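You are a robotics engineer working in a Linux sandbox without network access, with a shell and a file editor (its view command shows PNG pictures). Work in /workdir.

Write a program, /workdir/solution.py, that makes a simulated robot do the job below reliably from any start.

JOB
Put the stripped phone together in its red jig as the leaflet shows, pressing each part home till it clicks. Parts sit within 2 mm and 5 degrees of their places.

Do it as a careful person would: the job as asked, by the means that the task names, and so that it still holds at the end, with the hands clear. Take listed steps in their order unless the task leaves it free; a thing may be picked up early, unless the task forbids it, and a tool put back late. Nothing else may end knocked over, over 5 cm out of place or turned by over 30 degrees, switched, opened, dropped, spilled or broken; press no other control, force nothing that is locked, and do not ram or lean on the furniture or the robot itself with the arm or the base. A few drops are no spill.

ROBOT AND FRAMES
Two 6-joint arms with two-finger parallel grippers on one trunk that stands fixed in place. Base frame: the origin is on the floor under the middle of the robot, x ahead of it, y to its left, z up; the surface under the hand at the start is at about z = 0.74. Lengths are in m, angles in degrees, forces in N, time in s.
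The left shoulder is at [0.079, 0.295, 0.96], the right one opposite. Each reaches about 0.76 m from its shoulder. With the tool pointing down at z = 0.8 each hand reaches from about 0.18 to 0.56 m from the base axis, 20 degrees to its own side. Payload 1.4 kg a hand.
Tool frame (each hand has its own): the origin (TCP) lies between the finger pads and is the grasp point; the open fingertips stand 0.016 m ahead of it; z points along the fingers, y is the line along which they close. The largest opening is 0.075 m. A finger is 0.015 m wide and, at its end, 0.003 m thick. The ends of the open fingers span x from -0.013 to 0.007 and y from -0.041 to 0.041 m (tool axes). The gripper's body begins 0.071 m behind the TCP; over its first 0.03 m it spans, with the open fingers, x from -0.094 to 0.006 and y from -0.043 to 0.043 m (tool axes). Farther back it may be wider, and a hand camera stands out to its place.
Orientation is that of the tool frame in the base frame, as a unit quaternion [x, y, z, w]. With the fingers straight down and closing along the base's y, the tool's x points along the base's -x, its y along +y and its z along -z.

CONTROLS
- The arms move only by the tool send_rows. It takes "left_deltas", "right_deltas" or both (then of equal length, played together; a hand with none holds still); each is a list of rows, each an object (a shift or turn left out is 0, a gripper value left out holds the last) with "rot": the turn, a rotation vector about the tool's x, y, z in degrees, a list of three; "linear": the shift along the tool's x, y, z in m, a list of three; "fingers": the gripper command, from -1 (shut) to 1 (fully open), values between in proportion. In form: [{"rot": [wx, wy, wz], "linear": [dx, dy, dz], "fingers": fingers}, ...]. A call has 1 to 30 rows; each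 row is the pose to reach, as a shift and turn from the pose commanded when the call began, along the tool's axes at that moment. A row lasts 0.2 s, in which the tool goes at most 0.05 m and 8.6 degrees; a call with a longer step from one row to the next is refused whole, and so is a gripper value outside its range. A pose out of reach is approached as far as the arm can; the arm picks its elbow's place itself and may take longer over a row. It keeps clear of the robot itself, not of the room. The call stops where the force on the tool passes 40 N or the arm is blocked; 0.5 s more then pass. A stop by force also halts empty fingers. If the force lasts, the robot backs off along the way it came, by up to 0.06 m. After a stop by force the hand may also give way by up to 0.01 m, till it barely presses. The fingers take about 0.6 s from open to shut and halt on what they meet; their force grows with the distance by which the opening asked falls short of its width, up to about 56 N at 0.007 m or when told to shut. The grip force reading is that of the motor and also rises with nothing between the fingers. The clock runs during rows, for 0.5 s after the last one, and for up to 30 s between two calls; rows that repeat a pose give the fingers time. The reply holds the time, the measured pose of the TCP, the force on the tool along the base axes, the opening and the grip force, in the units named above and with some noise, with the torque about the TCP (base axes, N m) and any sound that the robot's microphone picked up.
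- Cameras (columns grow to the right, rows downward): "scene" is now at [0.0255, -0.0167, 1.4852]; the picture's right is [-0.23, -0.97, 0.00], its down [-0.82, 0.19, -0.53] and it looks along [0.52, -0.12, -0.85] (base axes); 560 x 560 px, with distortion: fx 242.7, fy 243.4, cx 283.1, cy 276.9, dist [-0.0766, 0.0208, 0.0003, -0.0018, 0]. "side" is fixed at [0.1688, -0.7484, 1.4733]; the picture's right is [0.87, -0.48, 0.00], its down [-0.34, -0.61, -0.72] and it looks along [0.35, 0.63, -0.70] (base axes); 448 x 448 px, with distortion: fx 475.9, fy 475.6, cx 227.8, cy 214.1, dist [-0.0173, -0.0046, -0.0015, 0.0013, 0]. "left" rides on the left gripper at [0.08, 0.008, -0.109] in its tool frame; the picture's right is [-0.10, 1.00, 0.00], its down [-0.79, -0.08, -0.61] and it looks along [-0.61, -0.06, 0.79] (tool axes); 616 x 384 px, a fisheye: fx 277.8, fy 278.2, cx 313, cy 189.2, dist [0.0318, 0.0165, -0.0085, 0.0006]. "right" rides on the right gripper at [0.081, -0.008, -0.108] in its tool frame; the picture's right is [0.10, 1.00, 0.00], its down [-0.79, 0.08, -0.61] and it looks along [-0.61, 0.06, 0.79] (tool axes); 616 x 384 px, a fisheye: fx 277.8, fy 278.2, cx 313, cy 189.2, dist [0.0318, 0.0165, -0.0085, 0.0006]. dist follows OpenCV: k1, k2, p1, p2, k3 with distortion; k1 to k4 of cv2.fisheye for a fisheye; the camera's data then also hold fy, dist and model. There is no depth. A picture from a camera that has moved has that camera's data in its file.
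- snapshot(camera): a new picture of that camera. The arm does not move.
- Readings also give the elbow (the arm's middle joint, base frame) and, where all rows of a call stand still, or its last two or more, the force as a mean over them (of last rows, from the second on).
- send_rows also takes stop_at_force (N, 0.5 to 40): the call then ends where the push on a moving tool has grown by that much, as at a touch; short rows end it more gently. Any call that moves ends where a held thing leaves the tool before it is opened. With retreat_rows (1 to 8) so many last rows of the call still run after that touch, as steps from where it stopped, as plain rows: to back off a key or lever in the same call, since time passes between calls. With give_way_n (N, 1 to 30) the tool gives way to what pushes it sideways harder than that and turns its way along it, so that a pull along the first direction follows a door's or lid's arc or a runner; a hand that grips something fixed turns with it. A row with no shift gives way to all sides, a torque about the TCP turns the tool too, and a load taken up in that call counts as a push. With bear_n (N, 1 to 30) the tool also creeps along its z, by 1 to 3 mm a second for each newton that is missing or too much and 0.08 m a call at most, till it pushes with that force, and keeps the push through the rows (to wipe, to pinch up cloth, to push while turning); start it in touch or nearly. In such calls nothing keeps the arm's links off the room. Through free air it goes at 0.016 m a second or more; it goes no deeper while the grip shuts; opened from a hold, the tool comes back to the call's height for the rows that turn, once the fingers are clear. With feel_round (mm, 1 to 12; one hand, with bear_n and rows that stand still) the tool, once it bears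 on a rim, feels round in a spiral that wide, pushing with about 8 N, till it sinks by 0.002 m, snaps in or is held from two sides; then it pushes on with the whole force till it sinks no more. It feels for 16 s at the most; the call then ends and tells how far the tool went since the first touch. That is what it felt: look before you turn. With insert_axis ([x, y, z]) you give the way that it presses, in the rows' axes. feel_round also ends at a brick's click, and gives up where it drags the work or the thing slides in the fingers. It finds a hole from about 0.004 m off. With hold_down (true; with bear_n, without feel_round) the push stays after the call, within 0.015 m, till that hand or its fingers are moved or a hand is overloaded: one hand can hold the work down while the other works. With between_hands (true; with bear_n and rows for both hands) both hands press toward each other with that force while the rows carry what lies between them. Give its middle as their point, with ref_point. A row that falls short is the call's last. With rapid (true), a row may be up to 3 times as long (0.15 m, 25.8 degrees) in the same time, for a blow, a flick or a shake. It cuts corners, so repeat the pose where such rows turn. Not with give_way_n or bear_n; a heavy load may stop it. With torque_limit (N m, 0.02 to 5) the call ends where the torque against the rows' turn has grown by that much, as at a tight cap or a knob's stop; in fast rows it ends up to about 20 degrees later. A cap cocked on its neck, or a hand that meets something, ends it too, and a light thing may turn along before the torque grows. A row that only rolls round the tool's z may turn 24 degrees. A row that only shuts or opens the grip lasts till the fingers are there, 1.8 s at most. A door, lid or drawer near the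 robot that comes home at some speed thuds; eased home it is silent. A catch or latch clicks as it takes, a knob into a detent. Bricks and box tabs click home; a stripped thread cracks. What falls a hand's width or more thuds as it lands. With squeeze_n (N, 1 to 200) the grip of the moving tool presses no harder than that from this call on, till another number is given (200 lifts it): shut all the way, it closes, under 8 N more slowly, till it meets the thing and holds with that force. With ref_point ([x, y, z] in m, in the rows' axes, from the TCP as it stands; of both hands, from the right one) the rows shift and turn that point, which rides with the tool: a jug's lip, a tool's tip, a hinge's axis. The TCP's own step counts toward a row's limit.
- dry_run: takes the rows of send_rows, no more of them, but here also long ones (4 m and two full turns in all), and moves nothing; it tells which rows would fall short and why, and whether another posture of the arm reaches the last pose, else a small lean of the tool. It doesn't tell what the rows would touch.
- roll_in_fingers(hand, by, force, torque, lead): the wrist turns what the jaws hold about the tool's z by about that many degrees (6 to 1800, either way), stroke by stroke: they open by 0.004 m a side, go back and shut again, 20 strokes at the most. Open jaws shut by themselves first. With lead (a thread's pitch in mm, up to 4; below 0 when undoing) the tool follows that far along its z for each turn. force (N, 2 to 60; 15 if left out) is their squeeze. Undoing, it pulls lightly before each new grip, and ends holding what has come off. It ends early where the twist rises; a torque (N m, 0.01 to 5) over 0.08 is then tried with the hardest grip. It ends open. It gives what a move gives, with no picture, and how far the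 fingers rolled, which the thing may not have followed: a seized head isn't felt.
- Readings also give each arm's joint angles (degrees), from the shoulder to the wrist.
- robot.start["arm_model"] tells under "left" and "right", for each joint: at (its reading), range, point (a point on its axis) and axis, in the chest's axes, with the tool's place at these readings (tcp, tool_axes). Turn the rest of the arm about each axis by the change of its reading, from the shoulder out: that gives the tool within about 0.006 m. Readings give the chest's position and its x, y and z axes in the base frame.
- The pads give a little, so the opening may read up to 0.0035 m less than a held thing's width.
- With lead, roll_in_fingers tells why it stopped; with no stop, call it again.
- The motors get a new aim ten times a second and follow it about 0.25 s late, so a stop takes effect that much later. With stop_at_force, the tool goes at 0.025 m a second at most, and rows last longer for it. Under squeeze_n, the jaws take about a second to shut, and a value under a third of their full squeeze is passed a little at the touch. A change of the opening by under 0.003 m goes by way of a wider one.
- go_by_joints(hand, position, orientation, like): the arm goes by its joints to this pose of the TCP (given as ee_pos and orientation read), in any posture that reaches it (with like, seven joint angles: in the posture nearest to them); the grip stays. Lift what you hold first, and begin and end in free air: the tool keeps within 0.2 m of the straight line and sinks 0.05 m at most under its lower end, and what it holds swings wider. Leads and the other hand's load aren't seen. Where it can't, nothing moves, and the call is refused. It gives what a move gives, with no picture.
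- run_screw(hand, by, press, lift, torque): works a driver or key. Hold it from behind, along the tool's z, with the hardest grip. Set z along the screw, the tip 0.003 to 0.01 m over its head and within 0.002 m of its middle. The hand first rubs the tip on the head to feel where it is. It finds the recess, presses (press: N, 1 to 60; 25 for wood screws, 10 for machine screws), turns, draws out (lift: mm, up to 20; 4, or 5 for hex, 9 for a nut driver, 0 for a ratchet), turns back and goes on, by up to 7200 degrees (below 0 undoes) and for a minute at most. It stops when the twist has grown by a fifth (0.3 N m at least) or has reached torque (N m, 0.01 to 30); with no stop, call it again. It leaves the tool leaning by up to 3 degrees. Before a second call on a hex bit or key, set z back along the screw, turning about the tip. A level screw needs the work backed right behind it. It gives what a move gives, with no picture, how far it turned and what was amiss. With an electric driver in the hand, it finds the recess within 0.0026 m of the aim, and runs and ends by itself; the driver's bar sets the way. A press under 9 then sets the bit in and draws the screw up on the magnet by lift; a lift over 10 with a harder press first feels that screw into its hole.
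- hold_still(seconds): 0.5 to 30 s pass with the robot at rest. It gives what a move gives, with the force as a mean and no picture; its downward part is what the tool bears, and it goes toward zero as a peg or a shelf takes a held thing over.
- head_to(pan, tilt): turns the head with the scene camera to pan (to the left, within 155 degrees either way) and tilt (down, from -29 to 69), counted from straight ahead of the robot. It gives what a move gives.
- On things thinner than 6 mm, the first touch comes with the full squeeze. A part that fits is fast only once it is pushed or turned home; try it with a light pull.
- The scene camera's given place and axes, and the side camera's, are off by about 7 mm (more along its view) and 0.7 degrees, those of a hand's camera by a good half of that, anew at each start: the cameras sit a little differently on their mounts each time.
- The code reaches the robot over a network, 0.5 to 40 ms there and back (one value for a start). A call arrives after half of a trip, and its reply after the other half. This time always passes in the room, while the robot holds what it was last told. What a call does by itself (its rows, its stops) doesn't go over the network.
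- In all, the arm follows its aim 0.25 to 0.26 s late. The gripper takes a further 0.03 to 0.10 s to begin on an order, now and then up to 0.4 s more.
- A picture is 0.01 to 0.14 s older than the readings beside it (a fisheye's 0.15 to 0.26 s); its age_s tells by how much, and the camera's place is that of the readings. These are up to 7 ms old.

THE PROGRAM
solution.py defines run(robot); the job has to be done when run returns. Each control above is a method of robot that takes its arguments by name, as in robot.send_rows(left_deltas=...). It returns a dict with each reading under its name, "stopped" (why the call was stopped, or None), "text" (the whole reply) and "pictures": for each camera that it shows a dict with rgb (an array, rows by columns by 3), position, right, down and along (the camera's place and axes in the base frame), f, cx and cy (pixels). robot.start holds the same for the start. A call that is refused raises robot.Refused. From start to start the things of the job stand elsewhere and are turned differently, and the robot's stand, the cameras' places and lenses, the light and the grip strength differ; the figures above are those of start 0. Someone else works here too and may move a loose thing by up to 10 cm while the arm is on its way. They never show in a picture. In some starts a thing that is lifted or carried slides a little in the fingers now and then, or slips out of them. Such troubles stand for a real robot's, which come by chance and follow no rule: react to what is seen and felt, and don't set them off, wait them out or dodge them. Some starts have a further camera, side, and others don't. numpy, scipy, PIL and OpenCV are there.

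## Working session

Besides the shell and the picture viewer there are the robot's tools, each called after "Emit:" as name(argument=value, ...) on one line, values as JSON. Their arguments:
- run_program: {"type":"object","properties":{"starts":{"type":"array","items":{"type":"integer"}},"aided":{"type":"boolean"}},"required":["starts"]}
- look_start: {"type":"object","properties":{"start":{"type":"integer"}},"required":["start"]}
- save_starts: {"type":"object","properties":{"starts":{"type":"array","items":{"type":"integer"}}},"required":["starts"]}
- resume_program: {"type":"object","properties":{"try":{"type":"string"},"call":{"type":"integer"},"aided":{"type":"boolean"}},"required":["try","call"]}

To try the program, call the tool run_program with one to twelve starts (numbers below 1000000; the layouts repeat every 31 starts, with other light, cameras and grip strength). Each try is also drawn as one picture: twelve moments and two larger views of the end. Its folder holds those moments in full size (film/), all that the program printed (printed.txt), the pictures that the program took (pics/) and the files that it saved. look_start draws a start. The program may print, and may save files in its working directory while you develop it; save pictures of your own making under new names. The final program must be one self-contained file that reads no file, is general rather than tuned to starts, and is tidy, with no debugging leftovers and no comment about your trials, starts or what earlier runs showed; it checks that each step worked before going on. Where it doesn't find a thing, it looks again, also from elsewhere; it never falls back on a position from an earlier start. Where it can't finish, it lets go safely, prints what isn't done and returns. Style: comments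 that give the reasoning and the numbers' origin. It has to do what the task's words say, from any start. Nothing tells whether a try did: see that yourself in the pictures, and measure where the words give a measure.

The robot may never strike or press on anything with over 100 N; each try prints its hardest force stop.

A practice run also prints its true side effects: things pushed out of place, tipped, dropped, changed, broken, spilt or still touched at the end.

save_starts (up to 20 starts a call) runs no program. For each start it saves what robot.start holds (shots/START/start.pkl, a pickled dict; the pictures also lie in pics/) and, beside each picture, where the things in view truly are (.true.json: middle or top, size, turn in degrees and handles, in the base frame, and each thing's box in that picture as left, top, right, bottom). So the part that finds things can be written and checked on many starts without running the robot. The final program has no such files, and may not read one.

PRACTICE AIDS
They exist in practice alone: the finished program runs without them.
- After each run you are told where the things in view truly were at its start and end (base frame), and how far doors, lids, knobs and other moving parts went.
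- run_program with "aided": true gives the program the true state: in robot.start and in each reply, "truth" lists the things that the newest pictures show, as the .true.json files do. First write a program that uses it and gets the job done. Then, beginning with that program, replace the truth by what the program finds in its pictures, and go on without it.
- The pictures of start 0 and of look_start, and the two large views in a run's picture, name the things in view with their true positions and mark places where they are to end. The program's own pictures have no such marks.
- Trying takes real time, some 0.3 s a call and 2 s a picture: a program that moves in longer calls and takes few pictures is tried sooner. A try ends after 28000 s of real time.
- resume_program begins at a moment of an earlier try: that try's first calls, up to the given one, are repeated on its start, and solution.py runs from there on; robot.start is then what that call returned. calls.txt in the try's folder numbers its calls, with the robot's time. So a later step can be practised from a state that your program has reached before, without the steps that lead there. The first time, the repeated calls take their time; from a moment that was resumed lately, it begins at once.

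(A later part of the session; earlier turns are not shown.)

```bash
cd /workdir; cat src/a_geo.py src/b_view.py src/c_fingers.py
```

```text
import re

import cv2
import numpy as np
from scipy.ndimage import gaussian_filter1d
from scipy.spatial.transform import Rotation
from scipy.special import ndtr

# ---------------------------------------------------------------- geometry

TABLE = 740.0                       # height of the bench, from the task sheet
DOWN = np.diag([-1.0, 1.0, -1.0])   # tool axes with the fingers straight down
DEG = np.pi / 180
norm = np.linalg.norm


def turn(axis, angle):
    """Rotation about base axis 0, 1 or 2."""
    c, s = np.cos(angle * DEG), np.sin(angle * DEG)
    i, j = (axis + 1) % 3, (axis + 2) % 3
    R = np.eye(3)
    R[i, i], R[i, j], R[j, i], R[j, j] = c, -s, s, c
    return R


def pose(R=None, p=(0, 0, 0)):
    T = np.eye(4)
    if R is not None:
        T[:3, :3] = R
    T[:3, 3] = p
    return T


def flat(x, y, z, yaw=0.0):
    """Pose of something that lies level."""
    return pose(turn(2, yaw), (x, y, z))


def inv(T):
    return pose(T[:3, :3].T, -T[:3, :3].T @ T[:3, 3])


def carry(T, points):
    return np.asarray(points, float) @ T[:3, :3].T + T[:3, 3]


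def step(x):
    """Pose from a shift and a rotation vector."""
    return pose(Rotation.from_rotvec(np.asarray(x[3:], float) * DEG).as_matrix(), x[:3])


def unstep(T):
    return np.r_[T[:3, 3], Rotation.from_matrix(T[:3, :3]).as_rotvec() / DEG]


def shifted(T, x=0.0, y=0.0, z=0.0):
    return pose(p=(x, y, z)) @ T


def yaw_of(T):
    return np.arctan2(T[1, 0], T[0, 0]) / DEG


def wrap(angle, period=360.0):
    return (angle + period / 2) % period - period / 2


def slopes(f, x, h=1e-3):
    """Jacobian of f at x by forward differences."""
    f0 = f(x)
    return np.stack([(f(x + h * e) - f0) / h for e in np.eye(len(x))], -1)


def outline(a, b, r=0.0, x=0.0, y=0.0):
    """Corners of an a by b rectangle round (x, y), rounded with radius r."""
    n = 5 if r else 1
    t = (np.arange(4)[:, None] + (np.arange(n) + 0.5) / n).ravel() * np.pi / 2
    d = np.c_[np.cos(t), np.sin(t)]
    return np.sign(d) * (a / 2 - r, b / 2 - r) + 1.008 * r * d + (x, y)


def at_height(xy, *heights):
    return np.vstack([np.c_[xy, np.full(len(xy), float(z))] for z in heights])


# ---------------------------------------------------------------- pictures

class View:
    """One picture and its lens."""
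    ray_tables = {}

    def __init__(self, picture):
        self.rgb = cv2.GaussianBlur(picture["rgb"].astype(np.float32), (0, 0), 0.5)
        self.focal = np.array([picture["f"], picture.get("fy", picture["f"])])
        self.centre = np.array([picture["cx"], picture["cy"]])
        self.dist = list(picture.get("dist", [0.0] * 5))
        self.fisheye = picture.get("model") == "fisheye"
        u, _, v = np.linalg.svd(np.c_[picture["right"], picture["down"], picture["along"]])
        self.told = pose(u @ v, 1000 * np.array(picture["position"]))
        self.grey = np.full(3, 140.0)
        self.free = np.ones(self.rgb.shape[:2], np.float32)
        if self.fisheye:
            # The lens goes dark beyond about 65 degrees from its axis.
            self.free[self.rays()[..., 2] < np.cos(63 * DEG)] = 0

    def project(self, P):
        k = self.dist
        if self.fisheye:
            r = np.hypot(P[..., 0], P[..., 1]) + 1e-9
            t = np.minimum(np.arctan2(r, P[..., 2]), 1.5)
            xy = P[..., :2] * (t * np.polyval(k[::-1] + [1], t * t) / r)[..., None]
        else:
            a, b = (P[..., i] / np.maximum(P[..., 2], 1.0) for i in (0, 1))
            r2 = np.minimum(a * a + b * b, 4.0)
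            s = 1 + r2 * (k[0] + r2 * (k[1] + r2 * k[4]))
            xy = np.stack([a * s + 2 * k[2] * a * b + k[3] * (r2 + 2 * a * a),
                           b * s + 2 * k[3] * a * b + k[2] * (r2 + 2 * b * b)], -1)
        return xy * self.focal + self.centre

    def rays(self):
        """Unit ray of each pixel of a fisheye."""
        key = (*self.focal, *self.centre, *self.dist)
        if key not in View.ray_tables:
            h, w = self.rgb.shape[:2]
            xy = (np.dstack(np.meshgrid(np.arange(w), np.arange(h))) - self.centre) / self.focal
            t = d = norm(xy, axis=-1) + 1e-9
            for _ in range(10):
                t = d / np.polyval(self.dist[::-1] + [1], t * t)
            View.ray_tables[key] = np.dstack([xy * (np.sin(t) / d)[..., None], np.cos(t)])
        return View.ray_tables[key]

    def sample(self, uv):
        """Colours at a two-dimensional array of pixels, and which of them are in sight."""
        u, v = uv[..., 0].astype(np.float32), uv[..., 1].astype(np.float32)
        return (cv2.remap(self.rgb, u, v, cv2.INTER_LINEAR),
                cv2.remap(self.free, u, v, cv2.INTER_LINEAR) > 0.99)

    def from_above(self, T, half, pitch):
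        """The plane z = 0 of frame T (in the camera's frame) as a map with rows along y."""
        n = 2 * int(half / pitch) + 1
        x, y = np.meshgrid(*[(np.arange(2 * n) - n + 0.5) * pitch / 2] * 2)
        colour, free = self.sample(self.project(carry(T, np.dstack([x, y, 0 * x]))))
        return (cv2.resize(colour, (n, n), interpolation=cv2.INTER_AREA),
                free.reshape(n, 2, n, 2).all((1, 3)))

    def hide(self, points, margin):
        """Leave out what a convex body (camera's frame) covers."""
        cover = np.zeros(self.free.shape, np.uint8)
        ring = np.round(16 * self.project(along_edges(silhouette(points), 8))).astype(np.int32)
        cv2.fillPoly(cover, [ring], 1, shift=4)
        cv2.polylines(cover, [ring], True, 1, 2 * margin, shift=4)
        self.free = self.free * (1 - cover)


def silhouette(points):
    """The corners, in order, on the outline of a convex body as seen from the origin."""
    mid = points.mean(0) / norm(points.mean(0))
    across = np.cross(mid, np.eye(3)[np.argmin(abs(mid))])
    plane = points @ np.c_[across, np.cross(mid, across)] / np.maximum(points @ mid, 1.0)[:, None]
    return points[cv2.convexHull(plane.astype(np.float32), returnPoints=False)[:, 0]]


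def along_edges(corners, n):
    t = np.arange(n)[None, :, None] / n
    return (corners[:, None] * (1 - t) + np.roll(corners, -1, 0)[:, None] * t).reshape(-1, 3)


def outside_by(rays, points):
    """Angle by which each ray misses a convex body; the nearest edge's normal and distance."""
    a = silhouette(points)
    edge = np.roll(a, -1, 0) - a
    n = np.cross(a, edge)
    size = norm(n, axis=1) + 1e-12
    n /= (size * -np.sign(np.sum(n @ a.mean(0))))[:, None]
    miss = rays @ n.T
    k = miss.argmax(-1)
    depth = size[k] / (norm(np.cross(rays, edge[k]), axis=-1) + 1e-9)
    return np.take_along_axis(miss, k[..., None], -1)[..., 0], n[k], depth


class Match:
    """Compares a picture with convex faces that are painted one over the other.

    Light, gloss and background are hardly known, so the picture is cut into small tiles, and
    within each tile every face may take nearly whatever colour suits best. What counts then is
    where the blurred borders between the faces lie.
    """
    TILE = 10

    def __init__(self, view, faces, T, blur):
        self.faces, self.blur = faces, blur / view.focal[0]
        rings = [along_edges(silhouette(carry(T, f)), 8 + int(np.ptp(f) / 2)) for f in faces]
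        uv = view.project(np.vstack(rings))
        h, w = view.free.shape
        uv = uv[(uv > 0).all(1) & (uv < (w - 1, h - 1)).all(1)].astype(int)
        uv = uv[view.free[uv[:, 1], uv[:, 0]] > 0]
        corner = np.unique(uv // self.TILE, axis=0) * self.TILE
        # The tiles overlap, so that a border near a tile's rim still has both its sides.
        v, u = np.mgrid[-2:self.TILE + 2, -2:self.TILE + 2].reshape(2, -1)
        u, v = np.clip(corner[:, :1] + u, 0, w - 1), np.clip(corner[:, 1:] + v, 0, h - 1)
        self.rays, self.colour = view.rays()[v, u], view.rgb[v, u].astype(float)
        near = np.min([abs(outside_by(self.rays, carry(T, f))[0]) for f in faces], 0)
        self.use = view.free[v, u] * (near < (2 * blur + 1.5) / view.focal[0])

    def compare(self, T, usual, trust):
        """Residuals, their slopes for a step of T, and each face's area and colour in each tile.

        The background comes first, then the faces. Their usual colours count like so many
        pixels as trust says.
        """
        cover, slope = np.zeros(self.use.shape), np.zeros(self.use.shape + (6,))
        covers, changes = [cover], []
        for face in self.faces[::-1]:
            miss, n, depth = outside_by(self.rays, carry(T, face))
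            own = ndtr(-miss / self.blur)
            rate = np.exp(-0.5 * (miss / self.blur) ** 2) / (2.507 * self.blur * depth)
            lever = (self.rays * depth[..., None] - T[:3, 3]) @ T[:3, :3]
            n = n @ T[:3, :3]
            moved = rate[..., None] * np.concatenate([n, np.cross(lever, n) * DEG], -1)
            slope = np.where((own > cover)[..., None], moved, slope)
            cover = np.maximum(own, cover)
            covers.append(cover)
            changes.append(slope)
        use = self.use[..., None]
        share = np.diff(np.stack(covers + [np.ones_like(cover)], -1), axis=-1)[..., ::-1] * use
        across = share.transpose(0, 2, 1)
        solve = np.linalg.solve(across @ share + np.diag(trust), across)
        rest = self.colour * use - share @ usual
        colours = usual + solve @ rest
        J = np.einsum("tpkd,tkc->tpcd", np.stack(changes[::-1], 2), np.diff(colours, axis=1),
                      optimize=True).reshape(self.use.shape + (18,)) * use
        J = (J - share @ (solve @ J)).reshape(self.use.shape + (3, 6))
        return self.colour * use - share @ colours, J, share.sum(1), colours


def fit_faces(view, faces, paints, T0, spread, blurs=(2.0, 1.3, 0.9)):
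    """Pose of the faces in the camera's frame, near T0 within the given spreads, and its spreads.

    Paints are in per cent of the bench's grey; None stands for a face of unknown colour.
    """
    prior = np.diag(1 / np.square(spread))
    paints = [None] + list(paints)
    trust = np.array([0.02 if paint is None else 1.5 for paint in paints])
    usual = told = np.array([paint or (70, 70, 70) for paint in paints]) * view.grey / 100
    T, H = T0, prior
    for blur in blurs:
        match = Match(view, faces, T, blur)
        for _ in range(5 if match.use.any() else 0):
            r, J, area, colours = match.compare(T, usual, trust)
            usual = (np.einsum("tk,tkc->kc", area, colours) + 10 * told) / (area.sum(0) + 10)[:, None]
            # A tile weighs by how well it fits; its errors go together over some 24 numbers.
            noise = np.sqrt(24 * (np.square(r).sum((1, 2)) / (3 * match.use.sum(1) + 1) + 6))
            J = (J / noise[:, None, None, None]).reshape(-1, 6)
            H = J.T @ J + prior
            x = np.linalg.solve(H, J.T @ (r / noise[:, None, None]).ravel() - prior @ unstep(inv(T0) @ T))
            T = T @ step(x)
            if norm(x[:3]) < 0.03 * blur and norm(x[3:]) < 0.1 * blur:
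                break
    return T, np.sqrt(np.diag(np.linalg.inv(H)))


def vivid(colour):
    """Colours, given as shares of the bench's grey, with their tint stressed and black lifted."""
    mean = colour.mean(-1, keepdims=True)
    return (mean + 2 * (colour - mean) + 0.1).astype(np.float32)


def search(view, thing, T, reach, turns=180.0):
    """Where the thing's top view fits best, within reach (mm, or a pair) and turns (degrees) of T.

    Gives the pose (camera's frame) and a score from 0 to 1 for colours and edges together.
    """
    half = np.max(reach)
    pitch = max(0.5, thing.radius / 40, half / 150) / (1 if turns else 2)
    n = int(thing.radius / pitch) + 3
    top = T @ pose(p=(0, 0, thing.top))
    colour, free = view.from_above(top, half + (n + 1) * pitch, pitch)
    soft = cv2.GaussianBlur(np.log(colour / view.grey + 0.25), (0, 0), 0.8)
    gx, gy = (cv2.Sobel(soft, -1, *d) / 8 for d in ((1, 0), (0, 1)))
    free = cv2.erode(free.astype(np.float32), np.ones((3, 3)))
    # Edge directions with their angle doubled, so that it doesn't matter which side is lighter.
    edge = np.square(gx + 1j * gy).sum(-1) * free / ((gx * gx + gy * gy).sum(-1) + 0.002)
    edge = np.dstack([edge.real, edge.imag])
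    colour = vivid(colour / view.grey) * free[..., None]
    power = np.square(colour).sum(-1)
    paints = vivid(np.array([(0, 0, 0)] + [piece.paint or (0, 0, 0) for piece in thing.pieces]) / 100)
    painted = np.array([False] + [piece.paint is not None for piece in thing.pieces])
    eye = inv(top)[:3, 3]
    blur = max(0.5, 1.1 * norm(eye) / view.focal[0] / pitch)

    def correlate(image, kernel):
        return cv2.matchTemplate(image.astype(np.float32), kernel.astype(np.float32), cv2.TM_CCORR)
    turns, best = min(turns, thing.symmetry / 2), (T, 0.0)
    count = int(np.ceil(turns * DEG * thing.radius / pitch / 1.5))
    for yaw in np.linspace(-turns, turns, 2 * count + 1):
        label, lines = np.zeros((2 * n + 1, 2 * n + 1), np.uint8), np.zeros((2 * n + 1, 2 * n + 1), complex)
        for k, piece in enumerate(thing.pieces):
            ring = piece.outline @ turn(2, yaw)[:2, :2].T - eye[:2] / eye[2] * (piece.high - thing.top)
            ring = ring / pitch + n
            cv2.fillPoly(label, [np.round(16 * ring).astype(np.int32)], k + 1, shift=4)
            for a, b in zip(ring, np.roll(ring, -1, 0)):
                u, v = np.round(np.linspace(a, b, int(norm(b - a)) + 2)).astype(int).T
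                lines[v, u] = -(complex(*(b - a)) / (norm(b - a) + 1e-9)) ** 2
        known = cv2.GaussianBlur(1.0 * painted[label], (0, 0), blur) + 1e-6
        model = cv2.GaussianBlur(paints[label] * painted[label, None], (0, 0), blur) / known[..., None]
        # Small pieces count nearly like large ones; where unknown colours bleed in, little counts.
        weight = known ** 4 * painted[label] / np.sqrt(np.bincount(label.ravel())[label] + 20)
        own = weight * np.square(model).sum(-1)
        both, full = correlate(colour, model * weight[..., None]), correlate(free, own) + 1e-6
        # The hand's shadow takes up to half of the light.
        shade = np.clip(both / full, 0.45, 1.4)
        misfit = (correlate(power, weight) / full - 2 * shade * both / full) / shade ** 2 + 1
        edges = correlate(edge, np.dstack([lines.real, lines.imag]))
        # What is hidden doesn't count, unless it is most of the thing.
        edges = edges / np.maximum(correlate(free, abs(lines)), 0.4 * abs(lines).sum())
        score = (np.exp(-0.5 * np.maximum(misfit, 0) / 0.35 ** 2) * np.sqrt(np.maximum(edges, 0))
                 * np.minimum(full / (0.5 * own.sum()), 1))
        xy = (np.indices(score.shape)[::-1].reshape(2, -1).T - len(score) // 2) * pitch
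        score = score.ravel() * (abs(xy) <= reach).all(1)
        if score.max() > best[1]:
            best = T @ flat(*xy[score.argmax()], 0, yaw), float(score.max())
    return best


# ---------------------------------------------------------------- the gripper in its camera

# Sections of a finger in the tool's frame, measured from its outline in the hand camera:
# (z, x of the camera's side, x of the far side, thickness).
TIP = [(16.0, 6.2, -4.3, 2.7), (-4.0, 6.7, -24.0, 6.0)]
SHANK = [(-4.0, 6.7, -24.0, 6.0), (-40.0, 7.0, -61.0, 20.0), (-58.0, 7.0, -75.0, 23.0)]
TIP_END = np.array([1.0, 0.0, 16.0])


def fingers(sections, opening):
    return [np.array([(x, side * (opening / 2 + 0.28 + t), z)
                      for z, near, far, thick in sections for x in (near, far) for t in (0, thick)])
            for side in (-1, 1)]


def hide_gripper(view, tool, opening):
    for body, margin in ((TIP, 2), (SHANK, 3)):
        for finger in fingers(body, opening):
            view.hide(carry(tool, finger), margin)
    for width, z in ((opening + 50, -62), (110, -69)):
        view.hide(carry(tool, at_height(outline(101, width, x=-43), z, -90)), 3)


def find_fingertips(view, tool, opening):
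    """The tool's frame in the camera's, from the dark open fingertips; None if they don't show."""
    light = np.log(view.rgb.sum(-1) + 30)
    tips = fingers(TIP, opening)
    corners = np.array([(6.2, side * (opening / 2 + 1.5), 16.0) for side in (-1, 1)])
    seen = []
    for tip, corner in zip(tips, corners):
        # The mount's error moves a tip by up to 25 pixels.
        u, v = np.round(view.project(carry(tool, corner))).astype(int)
        shape = 1.0 * (outside_by(view.rays()[v - 8:v + 19, u - 16:u + 17], carry(tool, tip))[0] > 0)
        score = cv2.matchTemplate(light[v - 38:v + 49, u - 46:u + 47], shape.astype(np.float32),
                                  cv2.TM_CCOEFF_NORMED)
        _, best, _, (du, dv) = cv2.minMaxLoc(score)
        if best < 0.7:
            return None
        seen += [u + du - 30, v + dv - 30]

    def where(x):
        return view.project(carry(tool, corners + x)).ravel()
    shift = np.linalg.lstsq(slopes(where, np.zeros(3)), seen - where(np.zeros(3)), rcond=None)[0]
    tool = tool @ pose(p=shift)
    whole = view.free.copy()
    for finger in fingers([(z + 3, near, far, thick + 12) for z, near, far, thick in SHANK], opening - 12):
        view.hide(carry(tool, finger), 1)
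    tool, spread = fit_faces(view, tips, [None, None], tool, [5, 5, 5, 0.3, 0.1, 0.3])
    view.free = whole
    return tool if spread[:3].max() < 0.5 else None
```

```bash
cd /workdir; cat src/d_things.py src/e_plate.py dev/wrap.py dev/e7.py dev/e8.py dev/ed.py dev/L.py
```

```text
# ---------------------------------------------------------------- the things

class Piece:
    """A rounded block of a thing, from height low to high; a mere marking if these are equal."""

    def __init__(self, paint, size, low, high, at=(0, 0), r=0.0):
        self.paint, self.size, self.low, self.high = paint, size, low, high
        self.outline = outline(*size, r, *at)


def disc(paint, across, low, high, at=(0, 0)):
    return Piece(paint, (across, across), low, high, at, across / 2)


class Thing:
    """Pieces from the bottom up, round an origin under the middle of the first."""

    def __init__(self, name, pieces, symmetry=360):
        self.name, self.pieces, self.symmetry = name, pieces, symmetry
        self.size, self.top = np.array(pieces[0].size, float), pieces[0].high
        self.height = max(piece.high for piece in pieces)
        self.radius = norm(pieces[0].outline, axis=1).max()
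        self.faces, self.paints = [], []
        for piece in pieces:
            if piece.low < piece.high:
                self.faces.append(at_height(piece.outline, piece.low, piece.high))
                self.paints.append(None)
            self.faces.append(at_height(piece.outline, piece.high))
            self.paints.append(piece.paint)


class Part(Thing):
    def __init__(self, name, slot, seat, across, pieces, symmetry=360, tips=-1.5, proud=2.0, push=(0, 0)):
        super().__init__(name, pieces, symmetry)
        self.slot, self.seat, self.across = flat(*slot, POSTS), flat(*seat), across
        self.tips, self.proud, self.push = tips, proud, flat(*push, 0)


class Plate(Thing):
    def __init__(self, name, pieces, foot, tint, edge, fall, lighter):
        super().__init__(name, pieces)
        self.foot, self.fall, self.lighter = foot, fall, lighter
        self.tint, self.edge = np.array(tint, float), np.array(edge, float)


POSTS, CHASSIS = 13.0, 12.0
SILVER, BLACK, DARK = (122, 121, 123), (32, 31, 32), (46, 45, 46)
MACRO = Part("macro camera", (62, -62), (-39.5, -17.7, 10), "xy", [
    Piece((115, 90, 38), (8.6, 8.6), 0, 3.4), disc((20, 20, 22), 6.2, 3.4, 4.6),
    disc((24, 34, 75), 3.0, 4.6, 4.6)], 90)
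CAMERA = Part("main camera", (0, -62), (-55.2, -17.8, 10), "y", [
    Piece(SILVER, (11.5, 11.5), 0, 3.4), disc((40, 40, 42), 9.4, 3.4, 4.6), disc((26, 40, 85), 3.8, 4.6, 4.6)], 90)
BOARD = Part("main board", (-62, -8), (-44.2, 7.9, 10), "x", [
    Piece((48, 80, 54), (35.8, 33.8), 0, 1.6), Piece((42, 42, 40), (18.6, 20.7), 2.4, 2.4, (-5.7, 3.8)),
    Piece(SILVER, (8.5, 11.6), 2.3, 2.3, (11.5, 9)), Piece(DARK, (4, 9.2), 2.3, 2.3, (14.4, -11.1))])
SHIELD = Part("copper shield", (62, 56), (-49.9, 11.7, 11.8), "xy", [
    Piece((118, 75, 45), (18, 20), 0, 2.2)], 180)
SPEAKER = Part("loudspeaker", (-62, 56), (53.3, 16.6, 10), "x", [
    Piece(DARK, (17.6, 16.8), 0, 4), Piece(SILVER, (13, 10), 4, 4), Piece(DARK, (9.6, 6.6), 4, 4)], 180)
CHARGER = Part("charging board", (62, -8), (53.2, -3.5, 10), "x", [
    Piece((42, 68, 112), (18, 18.8), 0, 1.6), Piece(DARK, (3.8, 8.9), 2.5, 2.5, (-5.3, 0.4)),
    Piece(SILVER, (6, 7.8), 1.6, 2.9, (5.6, 0))])
MOTOR = Part("vibration motor", (-62, -62), (53.3, -20.3, 10), "x", [
    disc((128, 120, 122), 9.9, 0, 2.7), disc((130, 45, 40), 7.3, 2.7, 2.7)], 0)
BATTERY = Part("battery", (-52, -92), (8.9, 0, 10), "y", [
    Piece((136, 130, 128), (65.4, 47.2), 0, 4.3, r=1.4), Piece((132, 99, 43), (5.1, 46), 4.3, 4.3, (-29.6, 0))],
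    tips=1.0)
FLEX = Part("flex strip", (54, -92), (9, -3.2, 12.6), "y", [
    Piece((120, 68, 33), (82.8, 8.1), 1.7, 1.7), Piece((120, 95, 80), (4, 9), 1.7, 1.7, (-39.2, 0)),
    Piece((120, 95, 80), (4, 9), 1.7, 1.7, (39.2, 0))], 180, tips=0.0, proud=0.5)
COVER = Part("board cover", (0, 54), (-44.2, 0, 10), "y", [
    Piece(BLACK, (37, 54.8), 0, 6, r=2.6), Piece(SILVER, (4.6, 4.6), 6, 6, (-10.9, 20.9)),
    Piece((40, 39, 40), (16.1, 12), 6, 6, (3.1, 7.9)), disc(None, 9.3, 6, 6, (-11.1, -17.9)),
    disc(None, 7, 6, 6, (4.8, -17.7))], tips=2.5)
FRAME = Part("inner frame", (0, -4), (0, 0, 10), "y", [
    Piece((107, 109, 113), (135.8, 61.9), 0, 6, r=7.4), Piece(None, (109.4, 57.2), 6, 6, (-10.9, 0), 4),
    Piece((135, 133, 130), (4.7, 4.7), 6, 6, (54.9, -20))], tips=2.5, push=(53, 0))
PANEL = Part("back panel", (0, 92), (0, 0, 16.5), "y", [
    Piece((83, 81, 84), (136, 62), 0, 1.0, r=7.4), disc(None, 8.7, 1, 1, (-56.1, -17.8)),
    disc(None, 6.7, 1, 1, (-40.2, -17.9))], tips=-1.2)
BEZEL = Part("lens bezel", (0, -8), (-48.2, -17.8, 17.5), "xy", [
    Piece((122, 124, 128), (30, 14.9), 0, 1.2, r=6.1), disc((17, 17, 21), 7.5, 1.5, 1.5, (-8, 0)),
    disc((17, 17, 21), 7.5, 1.5, 1.5, (8, 0))], 180)
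ORDER = [MACRO, CAMERA, BOARD, SHIELD, SPEAKER, CHARGER, MOTOR, BATTERY, FLEX, COVER, FRAME, PANEL, BEZEL]
LARGE_PARTS = [BATTERY, FLEX, FRAME, PANEL]
HANDLE = Part("battery post", (-52, -92), (0, 0, 0), "xy", [Piece(None, (50, 32), -8.7, 0)], tips=-5.0)


def rest(name, size, parts):
    pieces = [Piece((114, 126, 133), size, 0, 4.3)]
    pieces += [Piece(p.pieces[0].paint, p.size, 4.3, 4.3, p.slot[:2, 3]) for p in parts
               if p.radius > 10 and p is not FRAME]
    return Plate(name, pieces, 4.3, (-1, 0, 1), (-0.5, 0, 1), 0.147, 1.4)


SMALL = rest("small rest", (183.3, 189.3), [p for p in ORDER if p not in LARGE_PARTS])
LARGE = rest("large rest", (203.4, 261.3), LARGE_PARTS)
JIG = Plate("jig", [Piece((110, 48, 37), (180, 105.4), 0, 8), Piece((100, 101, 103), (136, 62), 8, 8, r=7.4),
                    Piece((42, 42, 44), (65.2, 47.4), 8, 8, (8.9, 0))], 0, (1, -1, 0), (1, -1, 0), 0.8, 0.66)


# ---------------------------------------------------------------- plates as landmarks

def find_edges(view, plate, T, reach):
    """Where the plate's rim crosses short lines across it: model points, pixels, their normals."""
    eye = inv(T)[:3, 3]
    points, outward = [], []
    for axis in (0, 1):
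        for side in (-1, 1):
            run = np.arange(5, plate.size[1 - axis] - 4, 3.0) - plate.size[1 - axis] / 2
            P = np.zeros((len(run), 3))
            P[:, axis], P[:, 1 - axis] = side * plate.size[axis] / 2, run
            # On the sides that face the camera the colour ends at the plate's foot.
            P[:, 2] = plate.foot if side * eye[axis] > plate.size[axis] / 2 else plate.top
            points.append(P)
            outward.append(np.tile(side * np.eye(3)[axis], (len(run), 1)))
    P, out = np.vstack(points), np.vstack(outward)
    uv = view.project(carry(T, P))
    along = view.project(carry(T, P + np.cross(out, (0, 0, 0.1)))) - uv
    along /= norm(along, axis=1, keepdims=True) + 1e-9
    n = along[:, ::-1] * (1, -1)
    n *= np.sign(np.sum(n * (view.project(carry(T, P + 0.1 * out)) - uv), 1))[:, None]
    s = np.arange(-reach - 3, reach + 7.1, 0.5)
    line = uv[:, None] + s[:, None] * n[:, None]
    taken = [view.sample(line + k * along[:, None]) for k in (-1, 0, 1)]
    colour, free = np.mean([t[0] for t in taken], 0), np.all([t[1] for t in taken], 0)
    # From 3 pixels inside to 7 outside, past the plate's side, the tint must fall to plain grey.
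    light = colour.mean(-1) + 10
    tint = colour @ plate.tint / light
    inner, here, outer = np.s_[:, :-20], np.s_[:, 6:-14], np.s_[:, 20:]
    likely = (free[inner] & free[here] & free[outer]
              & (abs((tint[inner] - tint[outer]) / plate.fall - 1) < 0.55)
              & (abs(np.log(light[inner] / light[outer] / plate.lighter)) < 0.7))
    steep = -gaussian_filter1d(colour @ plate.edge, 1.8, axis=1, order=1)[here]
    peak = np.pad((steep[:, 1:-1] >= steep[:, :-2]) & (steep[:, 1:-1] >= steep[:, 2:]), ((0, 0), (1, 1)))
    worth = steep * peak * likely / (plate.fall * light[inner])
    k, i = np.clip(worth.argmax(1), 1, steep.shape[1] - 2), np.arange(len(P))
    a, b, c = steep[i, k - 1], steep[i, k], steep[i, k + 1]
    place = s[k + 6] + 0.25 * (a - c) / np.minimum(a - 2 * b + c, -1e-9)
    good = worth[i, k] > 0.04
    return P[good], (uv + place[:, None] * n)[good], n[good], np.sum(free[:, 2 * reach] & free[:, 2 * reach + 20])


def fit_plate(view, plate, T0, prior, start=None):
    """Refines the plate's pose T0 in the camera's frame; prior is the covariance of a step from it.

    Gives the pose and its covariance, or None if the rim isn't where it should be.
    """
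    weight = np.linalg.inv(prior)
    x = np.zeros(6) if start is None else unstep(inv(T0) @ start)
    for reach in (16, 10, 6, 3, 2):
        P, uv, n, in_sight = find_edges(view, plate, T0 @ step(x), reach)
        if len(P) < 20:
            return None

        def miss(x):
            return np.sum((view.project(carry(T0 @ step(x), P)) - uv) * n, 1)
        J = slopes(miss, x)
        for scale in (0.5, 0.3, 0.2, 0.15, 0.15):
            r = miss(x)
            # Neighbouring points share their errors, so each counts as uncertain by 0.6 pixels.
            w = 1 / (1 + (r / (scale * reach)) ** 2) / max(0.6, 0.3 * reach) ** 2
            H = J.T @ (w[:, None] * J) + weight
            x = x - np.linalg.solve(H, J.T @ (w * r) + weight @ x)
    close = np.sum(abs(miss(x)) < 0.8)
    if close < max(20, 0.5 * in_sight):
        return None
    return T0 @ step(x), np.linalg.inv(H), close


def bench_grey(view, plate, T):
    """The colour of the bench round a plate, or None if too little of it shows."""
    ring = np.vstack([along_edges(at_height(outline(*(plate.size + gap)), 0), 40) for gap in (30, 60)])
    colour, free = view.sample(view.project(carry(T, ring))[None])
    return np.median(colour[free], 0) if free.sum() > 40 else None


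import pickle, time
LOG=[]
class Proxy:
    def __init__(s,r):
        s._r=r; s.start=r.start; s.Refused=r.Refused; s.tag='start'; s.last=r.start; s.truth={}; s.n=0; s.t0=time.time(); s.real={}
        LOG.append(('start',dict(r.start),None)); s._truth(r.start)
    def _truth(s,r):
        for t in r.get('truth') or []: s.truth[t['name']]=t
    def __getattr__(s,name):
        f=getattr(s._r,name)
        def g(**kw):
            t=time.time(); r=f(**kw); s.n+=1; s._truth(r)
            a=s.real.setdefault(name,[0,0.]); a[0]+=1; a[1]+=time.time()-t
            ex=[l for l in r['text'].split('\n') if not l.startswith(('left_','right_','chest','head','clock','left joints allow','right joints allow'))]
            if name!='snapshot':
                s.last=r
                if ex: print('   [%d %s]'%(s.n,name),ex)
            LOG.append((s.tag,{**s.last,**r},(name,kw)))
            return r
        return g
def run(robot):
    p=Proxy(robot); np.set_printoptions(precision=2,suppress=True,linewidth=200)
    try: main(p)
    finally:
        print('real time',round(time.time()-p.t0),{k:(v[0],round(v[1])) for k,v in p.real.items()},'clock',p.last['clock'])
        pickle.dump(LOG,open('log.pkl','wb'))
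def true_pose(robot,name,z=None):
    t=robot.truth[name]; return flat(t['centre'][0]*1e3,t['centre'][1]*1e3,t['foot_top_z'][0]*1e3 if z is None else z,t['yaw'])
def note(*a): print('  ',*a)
NAMES={MACRO:'macro camera',CAMERA:'main camera',BOARD:'green main board',SHIELD:'copper shield',SPEAKER:'black loudspeaker',CHARGER:'blue charging board',MOTOR:'vibration motor',BATTERY:'white phone battery',FLEX:'orange flex strip',COVER:'black board cover',FRAME:'silver inner frame',PANEL:'grey back panel',BEZEL:'twin lens bezel'}
def tr(robot,part,job):
    t=robot.truth.get(NAMES[part]); c=robot.truth.get('bare chassis')
    if not t: return ''
    P=true_pose(robot,NAMES[part]); z=np.array(t['foot_top_z'])*1e3-740
    if c and norm((P-true_pose(robot,'bare chassis'))[:2,3])<100:
        return 'TRUTH %s tilt %s z %s'%(offset(P,true_pose(robot,'bare chassis',740)@part.seat),t['tilt'],z)
    return 'TRUTH abs %s yaw %s tilt %s z %s'%(P[:2,3],t['yaw'],t['tilt'],z)
def main(robot):
    job=Job(robot)
    job.survey()
    for _ in range(18):
        todo=[p for p in ORDER if p not in job.fitted]
        if not todo: break
        part=todo[0]
        print('=====',part.name,robot.n,robot.last['clock'],job.clicks()); robot.tag=part.name
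        if not job.fit(part):
            print('FAILED',part.name); break
    print('rest back',job.put_rest_back(),'clicks',job.clicks())
    for h in job.hands: job.park(h)
def main(robot):
    K=Reckoning(); h=Hand(robot,'right',K,[])
    rs=np.random.RandomState(int(abs(h.read[0,3])*1000)%9999)
    h.reset(pose(upright(0),(400,-200,880)))
    for k in range(90):
        if k%6==0:
            T=pose(upright(rs.uniform(-60,90),rs.uniform(0,12)),(rs.uniform(420,530),rs.uniform(-300,-100),800))
            h.arrive(T,30,opening=40)
        v=k%6
        h.arrive(T,opening=40); q0=h.q; a0=h.aimed(); t0=h.tip()
        if v==0: first=None; aim=a0
        if v==1: first=None; aim=q0
        if v==2: first=[q0]*2; aim=q0
        if v==3: aim=q0; first=list(np.linspace(a0,aim,7)[1:])
        if v==4: aim=q0+0.5*h.LAG; first=list(np.linspace(a0,aim,7)[1:])
        if v==5: aim=q0+np.array([0,0,-0.5,0.3,0,0]); first=list(np.linspace(a0,aim,7)[1:])
        if first: h.send(first)
        q1=h.q; t1=h.tip()
        h.send([aim]*7,0,squeeze_n=20); q2=h.q; t2=h.tip()
        h.send([aim]*2,40); q3=h.q; t3=h.tip()
        print('V',v,*np.round(np.r_[a0-q0,q1-q0,q2-q1,q3-q2,t1-t0,t2-t1,t3-t2],2))
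class F:
    def __init__(s,name): s.f='/workdir/src/'+name; s.s=open(s.f).read()
    def sub(s,a,b):
        assert s.s.count(a)==1,(s.s.count(a),a); s.s=s.s.replace(a,b); s.save()
    def between(s,a,b,new):
        assert s.s.count(a)==1,(s.s.count(a),a); i=s.s.index(a); j=s.s.index(b,i) if b else len(s.s); s.s=s.s[:i]+new+s.s[j:]; s.save()
    def save(s): open(s.f,'w').write(s.s)
import glob,pickle,sys,time
from PIL import Image
exec(''.join(open(f).read() for f in sorted(glob.glob('/workdir/src/*.py'))))
np.set_printoptions(precision=2,suppress=True,linewidth=200)
def pics(L,h=None,tag=None):
    out=[]
    for i,(t,r,*c) in enumerate(L):
        if 'taken' in r and (tag is None or t==tag):
            for k,p in r['pictures'].items():
                if h in (None,k): out.append((i,k,p,r))
    return out
def load(run): return pickle.load(open(glob.glob(f'/workdir/runs/{run}*/log.pkl')[0],'rb'))
def draw(view,faces,T,box,sc=4,gamma=0.7,im=None,col=(0,255,0)):
    x0,y0,x1,y1=box
    if im is None:
        im=(255*(view.rgb[y0:y1,x0:x1].clip(0,255)/255.)**gamma).astype(np.uint8)
        im=cv2.resize(im,None,fx=sc,fy=sc,interpolation=cv2.INTER_CUBIC)
    for f in faces:
        uv=(view.project(along_edges(silhouette(carry(T,f)),8))-(x0,y0)+.5)*sc-.5
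        cv2.polylines(im,[np.round(uv*16).astype(np.int32)],True,col,1,cv2.LINE_AA,4)
    return im
def sheet(ims,cols,out='/tmp/a.png'):
    h=max(i.shape[0] for i in ims);w=max(i.shape[1] for i in ims)
    W=np.zeros((h*((len(ims)+cols-1)//cols),w*cols,3),np.uint8)
    for k,i in enumerate(ims): W[k//cols*h:k//cols*h+i.shape[0],k%cols*w:k%cols*w+i.shape[1]]=i
    Image.fromarray(W).save(out)

def reading(r,h): return pose(Rotation.from_quat(r[h+'_orientation']).as_matrix(),1e3*np.array(r[h+'_ee_pos']))
def aims(L,h):
    """per log entry: list of commanded joint rows of that call (or None if unknown)"""
    A=None; out=[]
    for t,r,c in L:
        rows=[]
        if c and c[0]=='go_by_joints' and c[1]['hand']==h: A=pose(Rotation.from_quat(c[1]['orientation']).as_matrix(),1e3*np.array(c[1]['position'])); rows=[A]
        elif c and c[0]=='send_rows' and h+'_deltas' in c[1] and A is not None:
            rows=[A@step(np.r_[1e3*np.array(x['linear']),x['rot']]) for x in c[1][h+'_deltas']]; A=rows[-1]
            if 'bear_n' in c[1] or r['stopped']: A=None
        out.append((None if A is None else inverse(h,A),[inverse(h,a) for a in rows]))
    return out
def jac(h,q):
    T=forward(h,q)
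    def f(x):
        U=forward(h,x); return np.r_[(U[:3,3]-T[:3,3])/1e3,Rotation.from_matrix(U[:3,:3]@T[:3,:3].T).as_rotvec()]
    return slopes(f,q)/DEG
```

```bash
cd /workdir; cat > dev/g2.py <<'E'
import glob,numpy as np
np.set_printoptions(precision=2,suppress=True,linewidth=200)
D=np.array([[float(x) for x in l.split()[1:]] for f in glob.glob('runs/020_*/printed.txt') for l in open(f) if l.startswith('V ')])
print(D.shape)
for v in range(6):
    d=D[D[:,0]==v][:,1:]
    print('V',v,len(d))
    for name,s in (('a0-q0',slice(0,6)),('q1-q0',slice(6,12)),('q2-q1',slice(12,18)),('q3-q2',slice(18,24)),('t1-t0',slice(24,27)),('t2-t1',slice(27,30)),('t3-t2',slice(30,33))):
        print('   ',name,'mean',d[:,s].mean(0),'sd',d[:,s].std(0),'max',abs(d[:,s]).max(0))
    tot=d[:,24:27]+d[:,27:30]
    print('    total to closed: z',np.sort(tot[:,2]).round(1),' xy',np.sort(np.hypot(tot[:,0],tot[:,1])).round(1)[-8:])
E
python3 dev/g2.py
```

```text
(360, 34)
V 0 60
    a0-q0 mean [ 0.26  0.8   0.34 -0.36  0.48  0.37] sd [0.06 0.2  0.34 0.26 0.13 0.13] max [0.39 1.14 1.17 0.93 0.75 0.63]
    q1-q0 mean [0. 0. 0. 0. 0. 0.] sd [0. 0. 0. 0. 0. 0.] max [0. 0. 0. 0. 0. 0.]
    q2-q1 mean [ 0.09  0.22  0.28 -0.25  0.2   0.14] sd [0.06 0.17 0.26 0.24 0.16 0.18] max [0.26 0.62 0.85 0.74 0.54 0.62]
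    q3-q2 mean [ 0.01  0.    0.02 -0.01  0.02  0.01] sd [0.03 0.05 0.11 0.13 0.07 0.04] max [0.14 0.16 0.62 0.6  0.25 0.14]
    t1-t0 mean [0. 0. 0.] sd [0. 0. 0.] max [0. 0. 0.]
    t2-t1 mean [-1.25 -0.12 -2.72] sd [0.89 0.5  1.25] max [3.2  1.26 5.6 ]
    t3-t2 mean [-0.06  0.02 -0.08] sd [0.24 0.16 0.26] max [0.93 0.71 1.7 ]
    total to closed: z [-5.6 -5.4 -5.4 -4.8 -4.8 -4.4 -4.4 -4.4 -4.1 -4.  -3.9 -3.9 -3.8 -3.8 -3.7 -3.6 -3.4 -3.3 -3.3 -3.2 -3.1 -3.  -3.  -3.  -2.9 -2.9 -2.9 -2.9 -2.7 -2.6 -2.5 -2.5 -2.5 -2.4 -2.4 -2.4 -2.3 -2.3 -2.3
 -2.2 -2.  -2.  -1.8 -1.7 -1.7 -1.7 -1.7 -1.6 -1.5 -1.5 -1.5 -1.4 -1.3 -1.3 -1.1 -1.  -0.8 -0.7 -0.5 -0.5]  xy [2.2 2.4 2.4 2.7 2.8 2.9 3.1 3.2]
V 1 60
    a0-q0 mean [ 0.23  0.78  0.33 -0.33  0.48  0.38] sd [0.08 0.19 0.31 0.26 0.14 0.13] max [0.42 1.15 1.17 0.97 0.76 0.68]
    q1-q0 mean [0. 0. 0. 0. 0. 0.] sd [0. 0. 0. 0. 0. 0.] max [0. 0. 0. 0. 0. 0.]
    q2-q1 mean [-0.07 -0.05 -0.01  0.05 -0.03  0.  ] sd [0.08 0.08 0.19 0.16 0.09 0.09] max [0.27 0.24 0.55 0.48 0.22 0.25]
    q3-q2 mean [-0.01 -0.    0.02 -0.    0.   -0.02] sd [0.06 0.06 0.12 0.1  0.06 0.05] max [0.13 0.21 0.46 0.33 0.16 0.13]
    t1-t0 mean [0. 0. 0.] sd [0. 0. 0.] max [0. 0. 0.]
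    t2-t1 mean [ 0.04 -0.4   0.37] sd [0.57 0.51 0.73] max [2.18 1.68 3.2 ]
    t3-t2 mean [-0.06 -0.08 -0.05] sd [0.33 0.37 0.43] max [2.01 1.   2.9 ]
    total to closed: z [-1.9 -1.1 -0.8 -0.6 -0.6 -0.4 -0.2 -0.2 -0.1  0.   0.   0.   0.1  0.1  0.1  0.1  0.1  0.2  0.2  0.2  0.2  0.2  0.2  0.2  0.2  0.3  0.3  0.3  0.3  0.3  0.3  0.4  0.4  0.4  0.4  0.4  0.4  0.4  0.4
  0.5  0.5  0.5  0.5  0.5  0.6  0.6  0.6  0.6  0.7  0.7  0.7  0.8  0.9  1.1  1.1  1.4  1.4  1.7  2.5  3.2]  xy [1.4 1.4 1.5 1.5 1.7 1.7 2.1 2.2]
V 2 60
    a0-q0 mean [ 0.24  0.77  0.29 -0.26  0.47  0.36] sd [0.08 0.18 0.34 0.29 0.14 0.16] max [0.46 1.16 1.09 0.87 0.82 0.61]
    q1-q0 mean [-0.08 -0.04 -0.01  0.06 -0.08 -0.04] sd [0.04 0.08 0.14 0.13 0.07 0.07] max [0.24 0.26 0.45 0.52 0.16 0.22]
    q2-q1 mean [-0.01 -0.    0.01 -0.03 -0.    0.01] sd [0.03 0.05 0.13 0.12 0.04 0.06] max [0.11 0.17 0.4  0.45 0.17 0.16]
    q3-q2 mean [ 0.   -0.    0.01 -0.01 -0.   -0.01] sd [0.03 0.03 0.06 0.06 0.03 0.04] max [0.06 0.17 0.29 0.29 0.12 0.13]
    t1-t0 mean [-0.01 -0.42  0.34] sd [0.33 0.31 0.33] max [1.31 1.47 0.8 ]
    t2-t1 mean [ 0.07 -0.01 -0.04] sd [0.45 0.22 0.36] max [1.82 0.8  1.8 ]
    t3-t2 mean [-0.    0.01 -0.02] sd [0.1  0.19 0.09] max [0.33 0.4  0.6 ]
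    total to closed: z [-1.  -0.7 -0.6 -0.6 -0.5 -0.4 -0.4 -0.3 -0.1 -0.1 -0.1  0.   0.1  0.2  0.2  0.2  0.3  0.3  0.3  0.3  0.3  0.3  0.3  0.3  0.3  0.3  0.3  0.4  0.4  0.4  0.4  0.4  0.4  0.4  0.4  0.5  0.5  0.5  0.5
  0.5  0.5  0.5  0.5  0.5  0.5  0.5  0.5  0.5  0.6  0.6  0.6  0.6  0.7  0.7  0.7  0.7  0.8  0.9  1.   1. ]  xy [0.9 1.1 1.1 1.1 1.4 1.4 1.4 1.5]
V 3 60
    a0-q0 mean [ 0.25  0.79  0.33 -0.33  0.46  0.39] sd [0.08 0.17 0.27 0.26 0.15 0.14] max [0.47 1.1  0.88 0.97 0.89 0.68]
    q1-q0 mean [-0.08 -0.02 -0.    0.03 -0.07 -0.04] sd [0.05 0.09 0.16 0.18 0.05 0.07] max [0.25 0.19 0.38 0.51 0.16 0.23]
    q2-q1 mean [-0.    0.    0.01 -0.01  0.    0.01] sd [0.04 0.06 0.14 0.13 0.06 0.06] max [0.14 0.16 0.52 0.46 0.15 0.18]
    q3-q2 mean [-0.   -0.    0.    0.   -0.   -0.01] sd [0.03 0.04 0.07 0.07 0.03 0.04] max [0.05 0.14 0.25 0.24 0.14 0.16]
    t1-t0 mean [ 0.02 -0.44  0.18] sd [0.5  0.34 0.49] max [1.27 1.57 1.6 ]
    t2-t1 mean [-0.01 -0.   -0.07] sd [0.54 0.26 0.54] max [1.9  1.   2.21]
    t3-t2 mean [-0.01  0.01  0.01] sd [0.12 0.21 0.06] max [0.6 0.4 0.3]
    total to closed: z [-1.7 -1.4 -1.  -0.9 -0.8 -0.7 -0.7 -0.5 -0.5 -0.4 -0.4 -0.3 -0.3 -0.3 -0.3 -0.3 -0.2 -0.2 -0.1 -0.1 -0.1  0.   0.   0.   0.   0.   0.1  0.1  0.2  0.2  0.3  0.3  0.3  0.3  0.3  0.3  0.3  0.3  0.3
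  0.3  0.4  0.4  0.4  0.4  0.4  0.4  0.4  0.4  0.5  0.5  0.6  0.6  0.6  0.7  0.8  0.8  1.1  1.4  1.4  1.5]  xy [1.  1.1 1.1 1.2 1.3 1.4 1.4 1.5]
V 4 60
    a0-q0 mean [ 0.26  0.82  0.27 -0.3   0.48  0.37] sd [0.08 0.19 0.31 0.26 0.13 0.12] max [0.43 1.28 0.87 0.78 0.74 0.73]
    q1-q0 mean [ 0.01  0.04 -0.01  0.05 -0.01  0.  ] sd [0.06 0.09 0.14 0.14 0.07 0.08] max [0.18 0.28 0.32 0.39 0.25 0.29]
    q2-q1 mean [ 0.    0.03  0.09 -0.07  0.07  0.02] sd [0.05 0.08 0.22 0.21 0.09 0.07] max [0.12 0.25 0.85 0.64 0.36 0.25]
    q3-q2 mean [ 0.01 -0.    0.01  0.01  0.01  0.  ] sd [0.04 0.06 0.1  0.13 0.06 0.05] max [0.15 0.15 0.27 0.42 0.27 0.21]
    t1-t0 mean [-0.32  0.08 -0.24] sd [0.5  0.4  0.49] max [1.87 1.2  2.  ]
    t2-t1 mean [-0.27 -0.28 -0.56] sd [0.72 0.38 0.66] max [2.29 1.15 3.1 ]
    t3-t2 mean [-0.14  0.02 -0.03] sd [0.48 0.21 0.16] max [2.64 0.62 0.8 ]
    total to closed: z [-3.6 -3.5 -3.3 -2.1 -1.9 -1.9 -1.9 -1.8 -1.8 -1.7 -1.5 -1.5 -1.4 -1.4 -1.4 -1.3 -1.2 -1.2 -1.1 -1.1 -1.  -1.  -0.9 -0.9 -0.8 -0.8 -0.8 -0.6 -0.5 -0.5 -0.4 -0.4 -0.4 -0.4 -0.4 -0.4 -0.4 -0.3 -0.3
 -0.3 -0.3 -0.3 -0.2 -0.2 -0.2 -0.2 -0.1 -0.1  0.   0.   0.   0.   0.   0.1  0.1  0.1  0.2  0.2  0.3  1.1]  xy [1.6 1.7 1.8 1.9 1.9 2.2 2.3 2.6]
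V 5 60
    a0-q0 mean [ 0.23  0.8   0.28 -0.29  0.46  0.36] sd [0.09 0.18 0.33 0.27 0.15 0.13] max [0.5  1.2  0.92 0.83 0.75 0.6 ]
    q1-q0 mean [-0.06  0.01 -0.31  0.35 -0.05 -0.01] sd [0.06 0.15 0.25 0.16 0.07 0.07] max [0.22 0.54 0.9  0.69 0.2  0.15]
    q2-q1 mean [ 0.   -0.01 -0.12  0.04 -0.   -0.  ] sd [0.05 0.08 0.21 0.18 0.07 0.06] max [0.13 0.2  0.72 0.61 0.23 0.19]
    q3-q2 mean [ 0.    0.01 -0.02  0.02 -0.   -0.  ] sd [0.03 0.04 0.12 0.09 0.03 0.05] max [0.08 0.15 0.78 0.4  0.12 0.15]
    t1-t0 mean [ 0.3  -0.26  1.17] sd [0.87 0.46 0.98] max [2.63 1.08 3.6 ]
    t2-t1 mean [0.55 0.14 0.54] sd [0.76 0.36 0.65] max [2.1  1.31 2.61]
    t3-t2 mean [ 0.02  0.05 -0.01] sd [0.39 0.2  0.37] max [2.2  0.6  2.79]
    total to closed: z [-0.4 -0.3 -0.1  0.1  0.1  0.2  0.4  0.4  0.6  0.7  0.7  0.8  0.9  0.9  1.   1.   1.1  1.2  1.2  1.2  1.3  1.4  1.5  1.5  1.5  1.5  1.5  1.6  1.6  1.7  1.7  1.7  1.7  1.8  1.8  1.9  1.9  1.9  2.
  2.   2.   2.1  2.2  2.3  2.4  2.5  2.6  2.6  2.6  2.6  2.7  2.8  2.8  3.1  3.4  3.4  3.4  3.7  3.9  4. ]  xy [1.7 1.7 1.8 2.  2.1 2.2 2.5 2.7]
```

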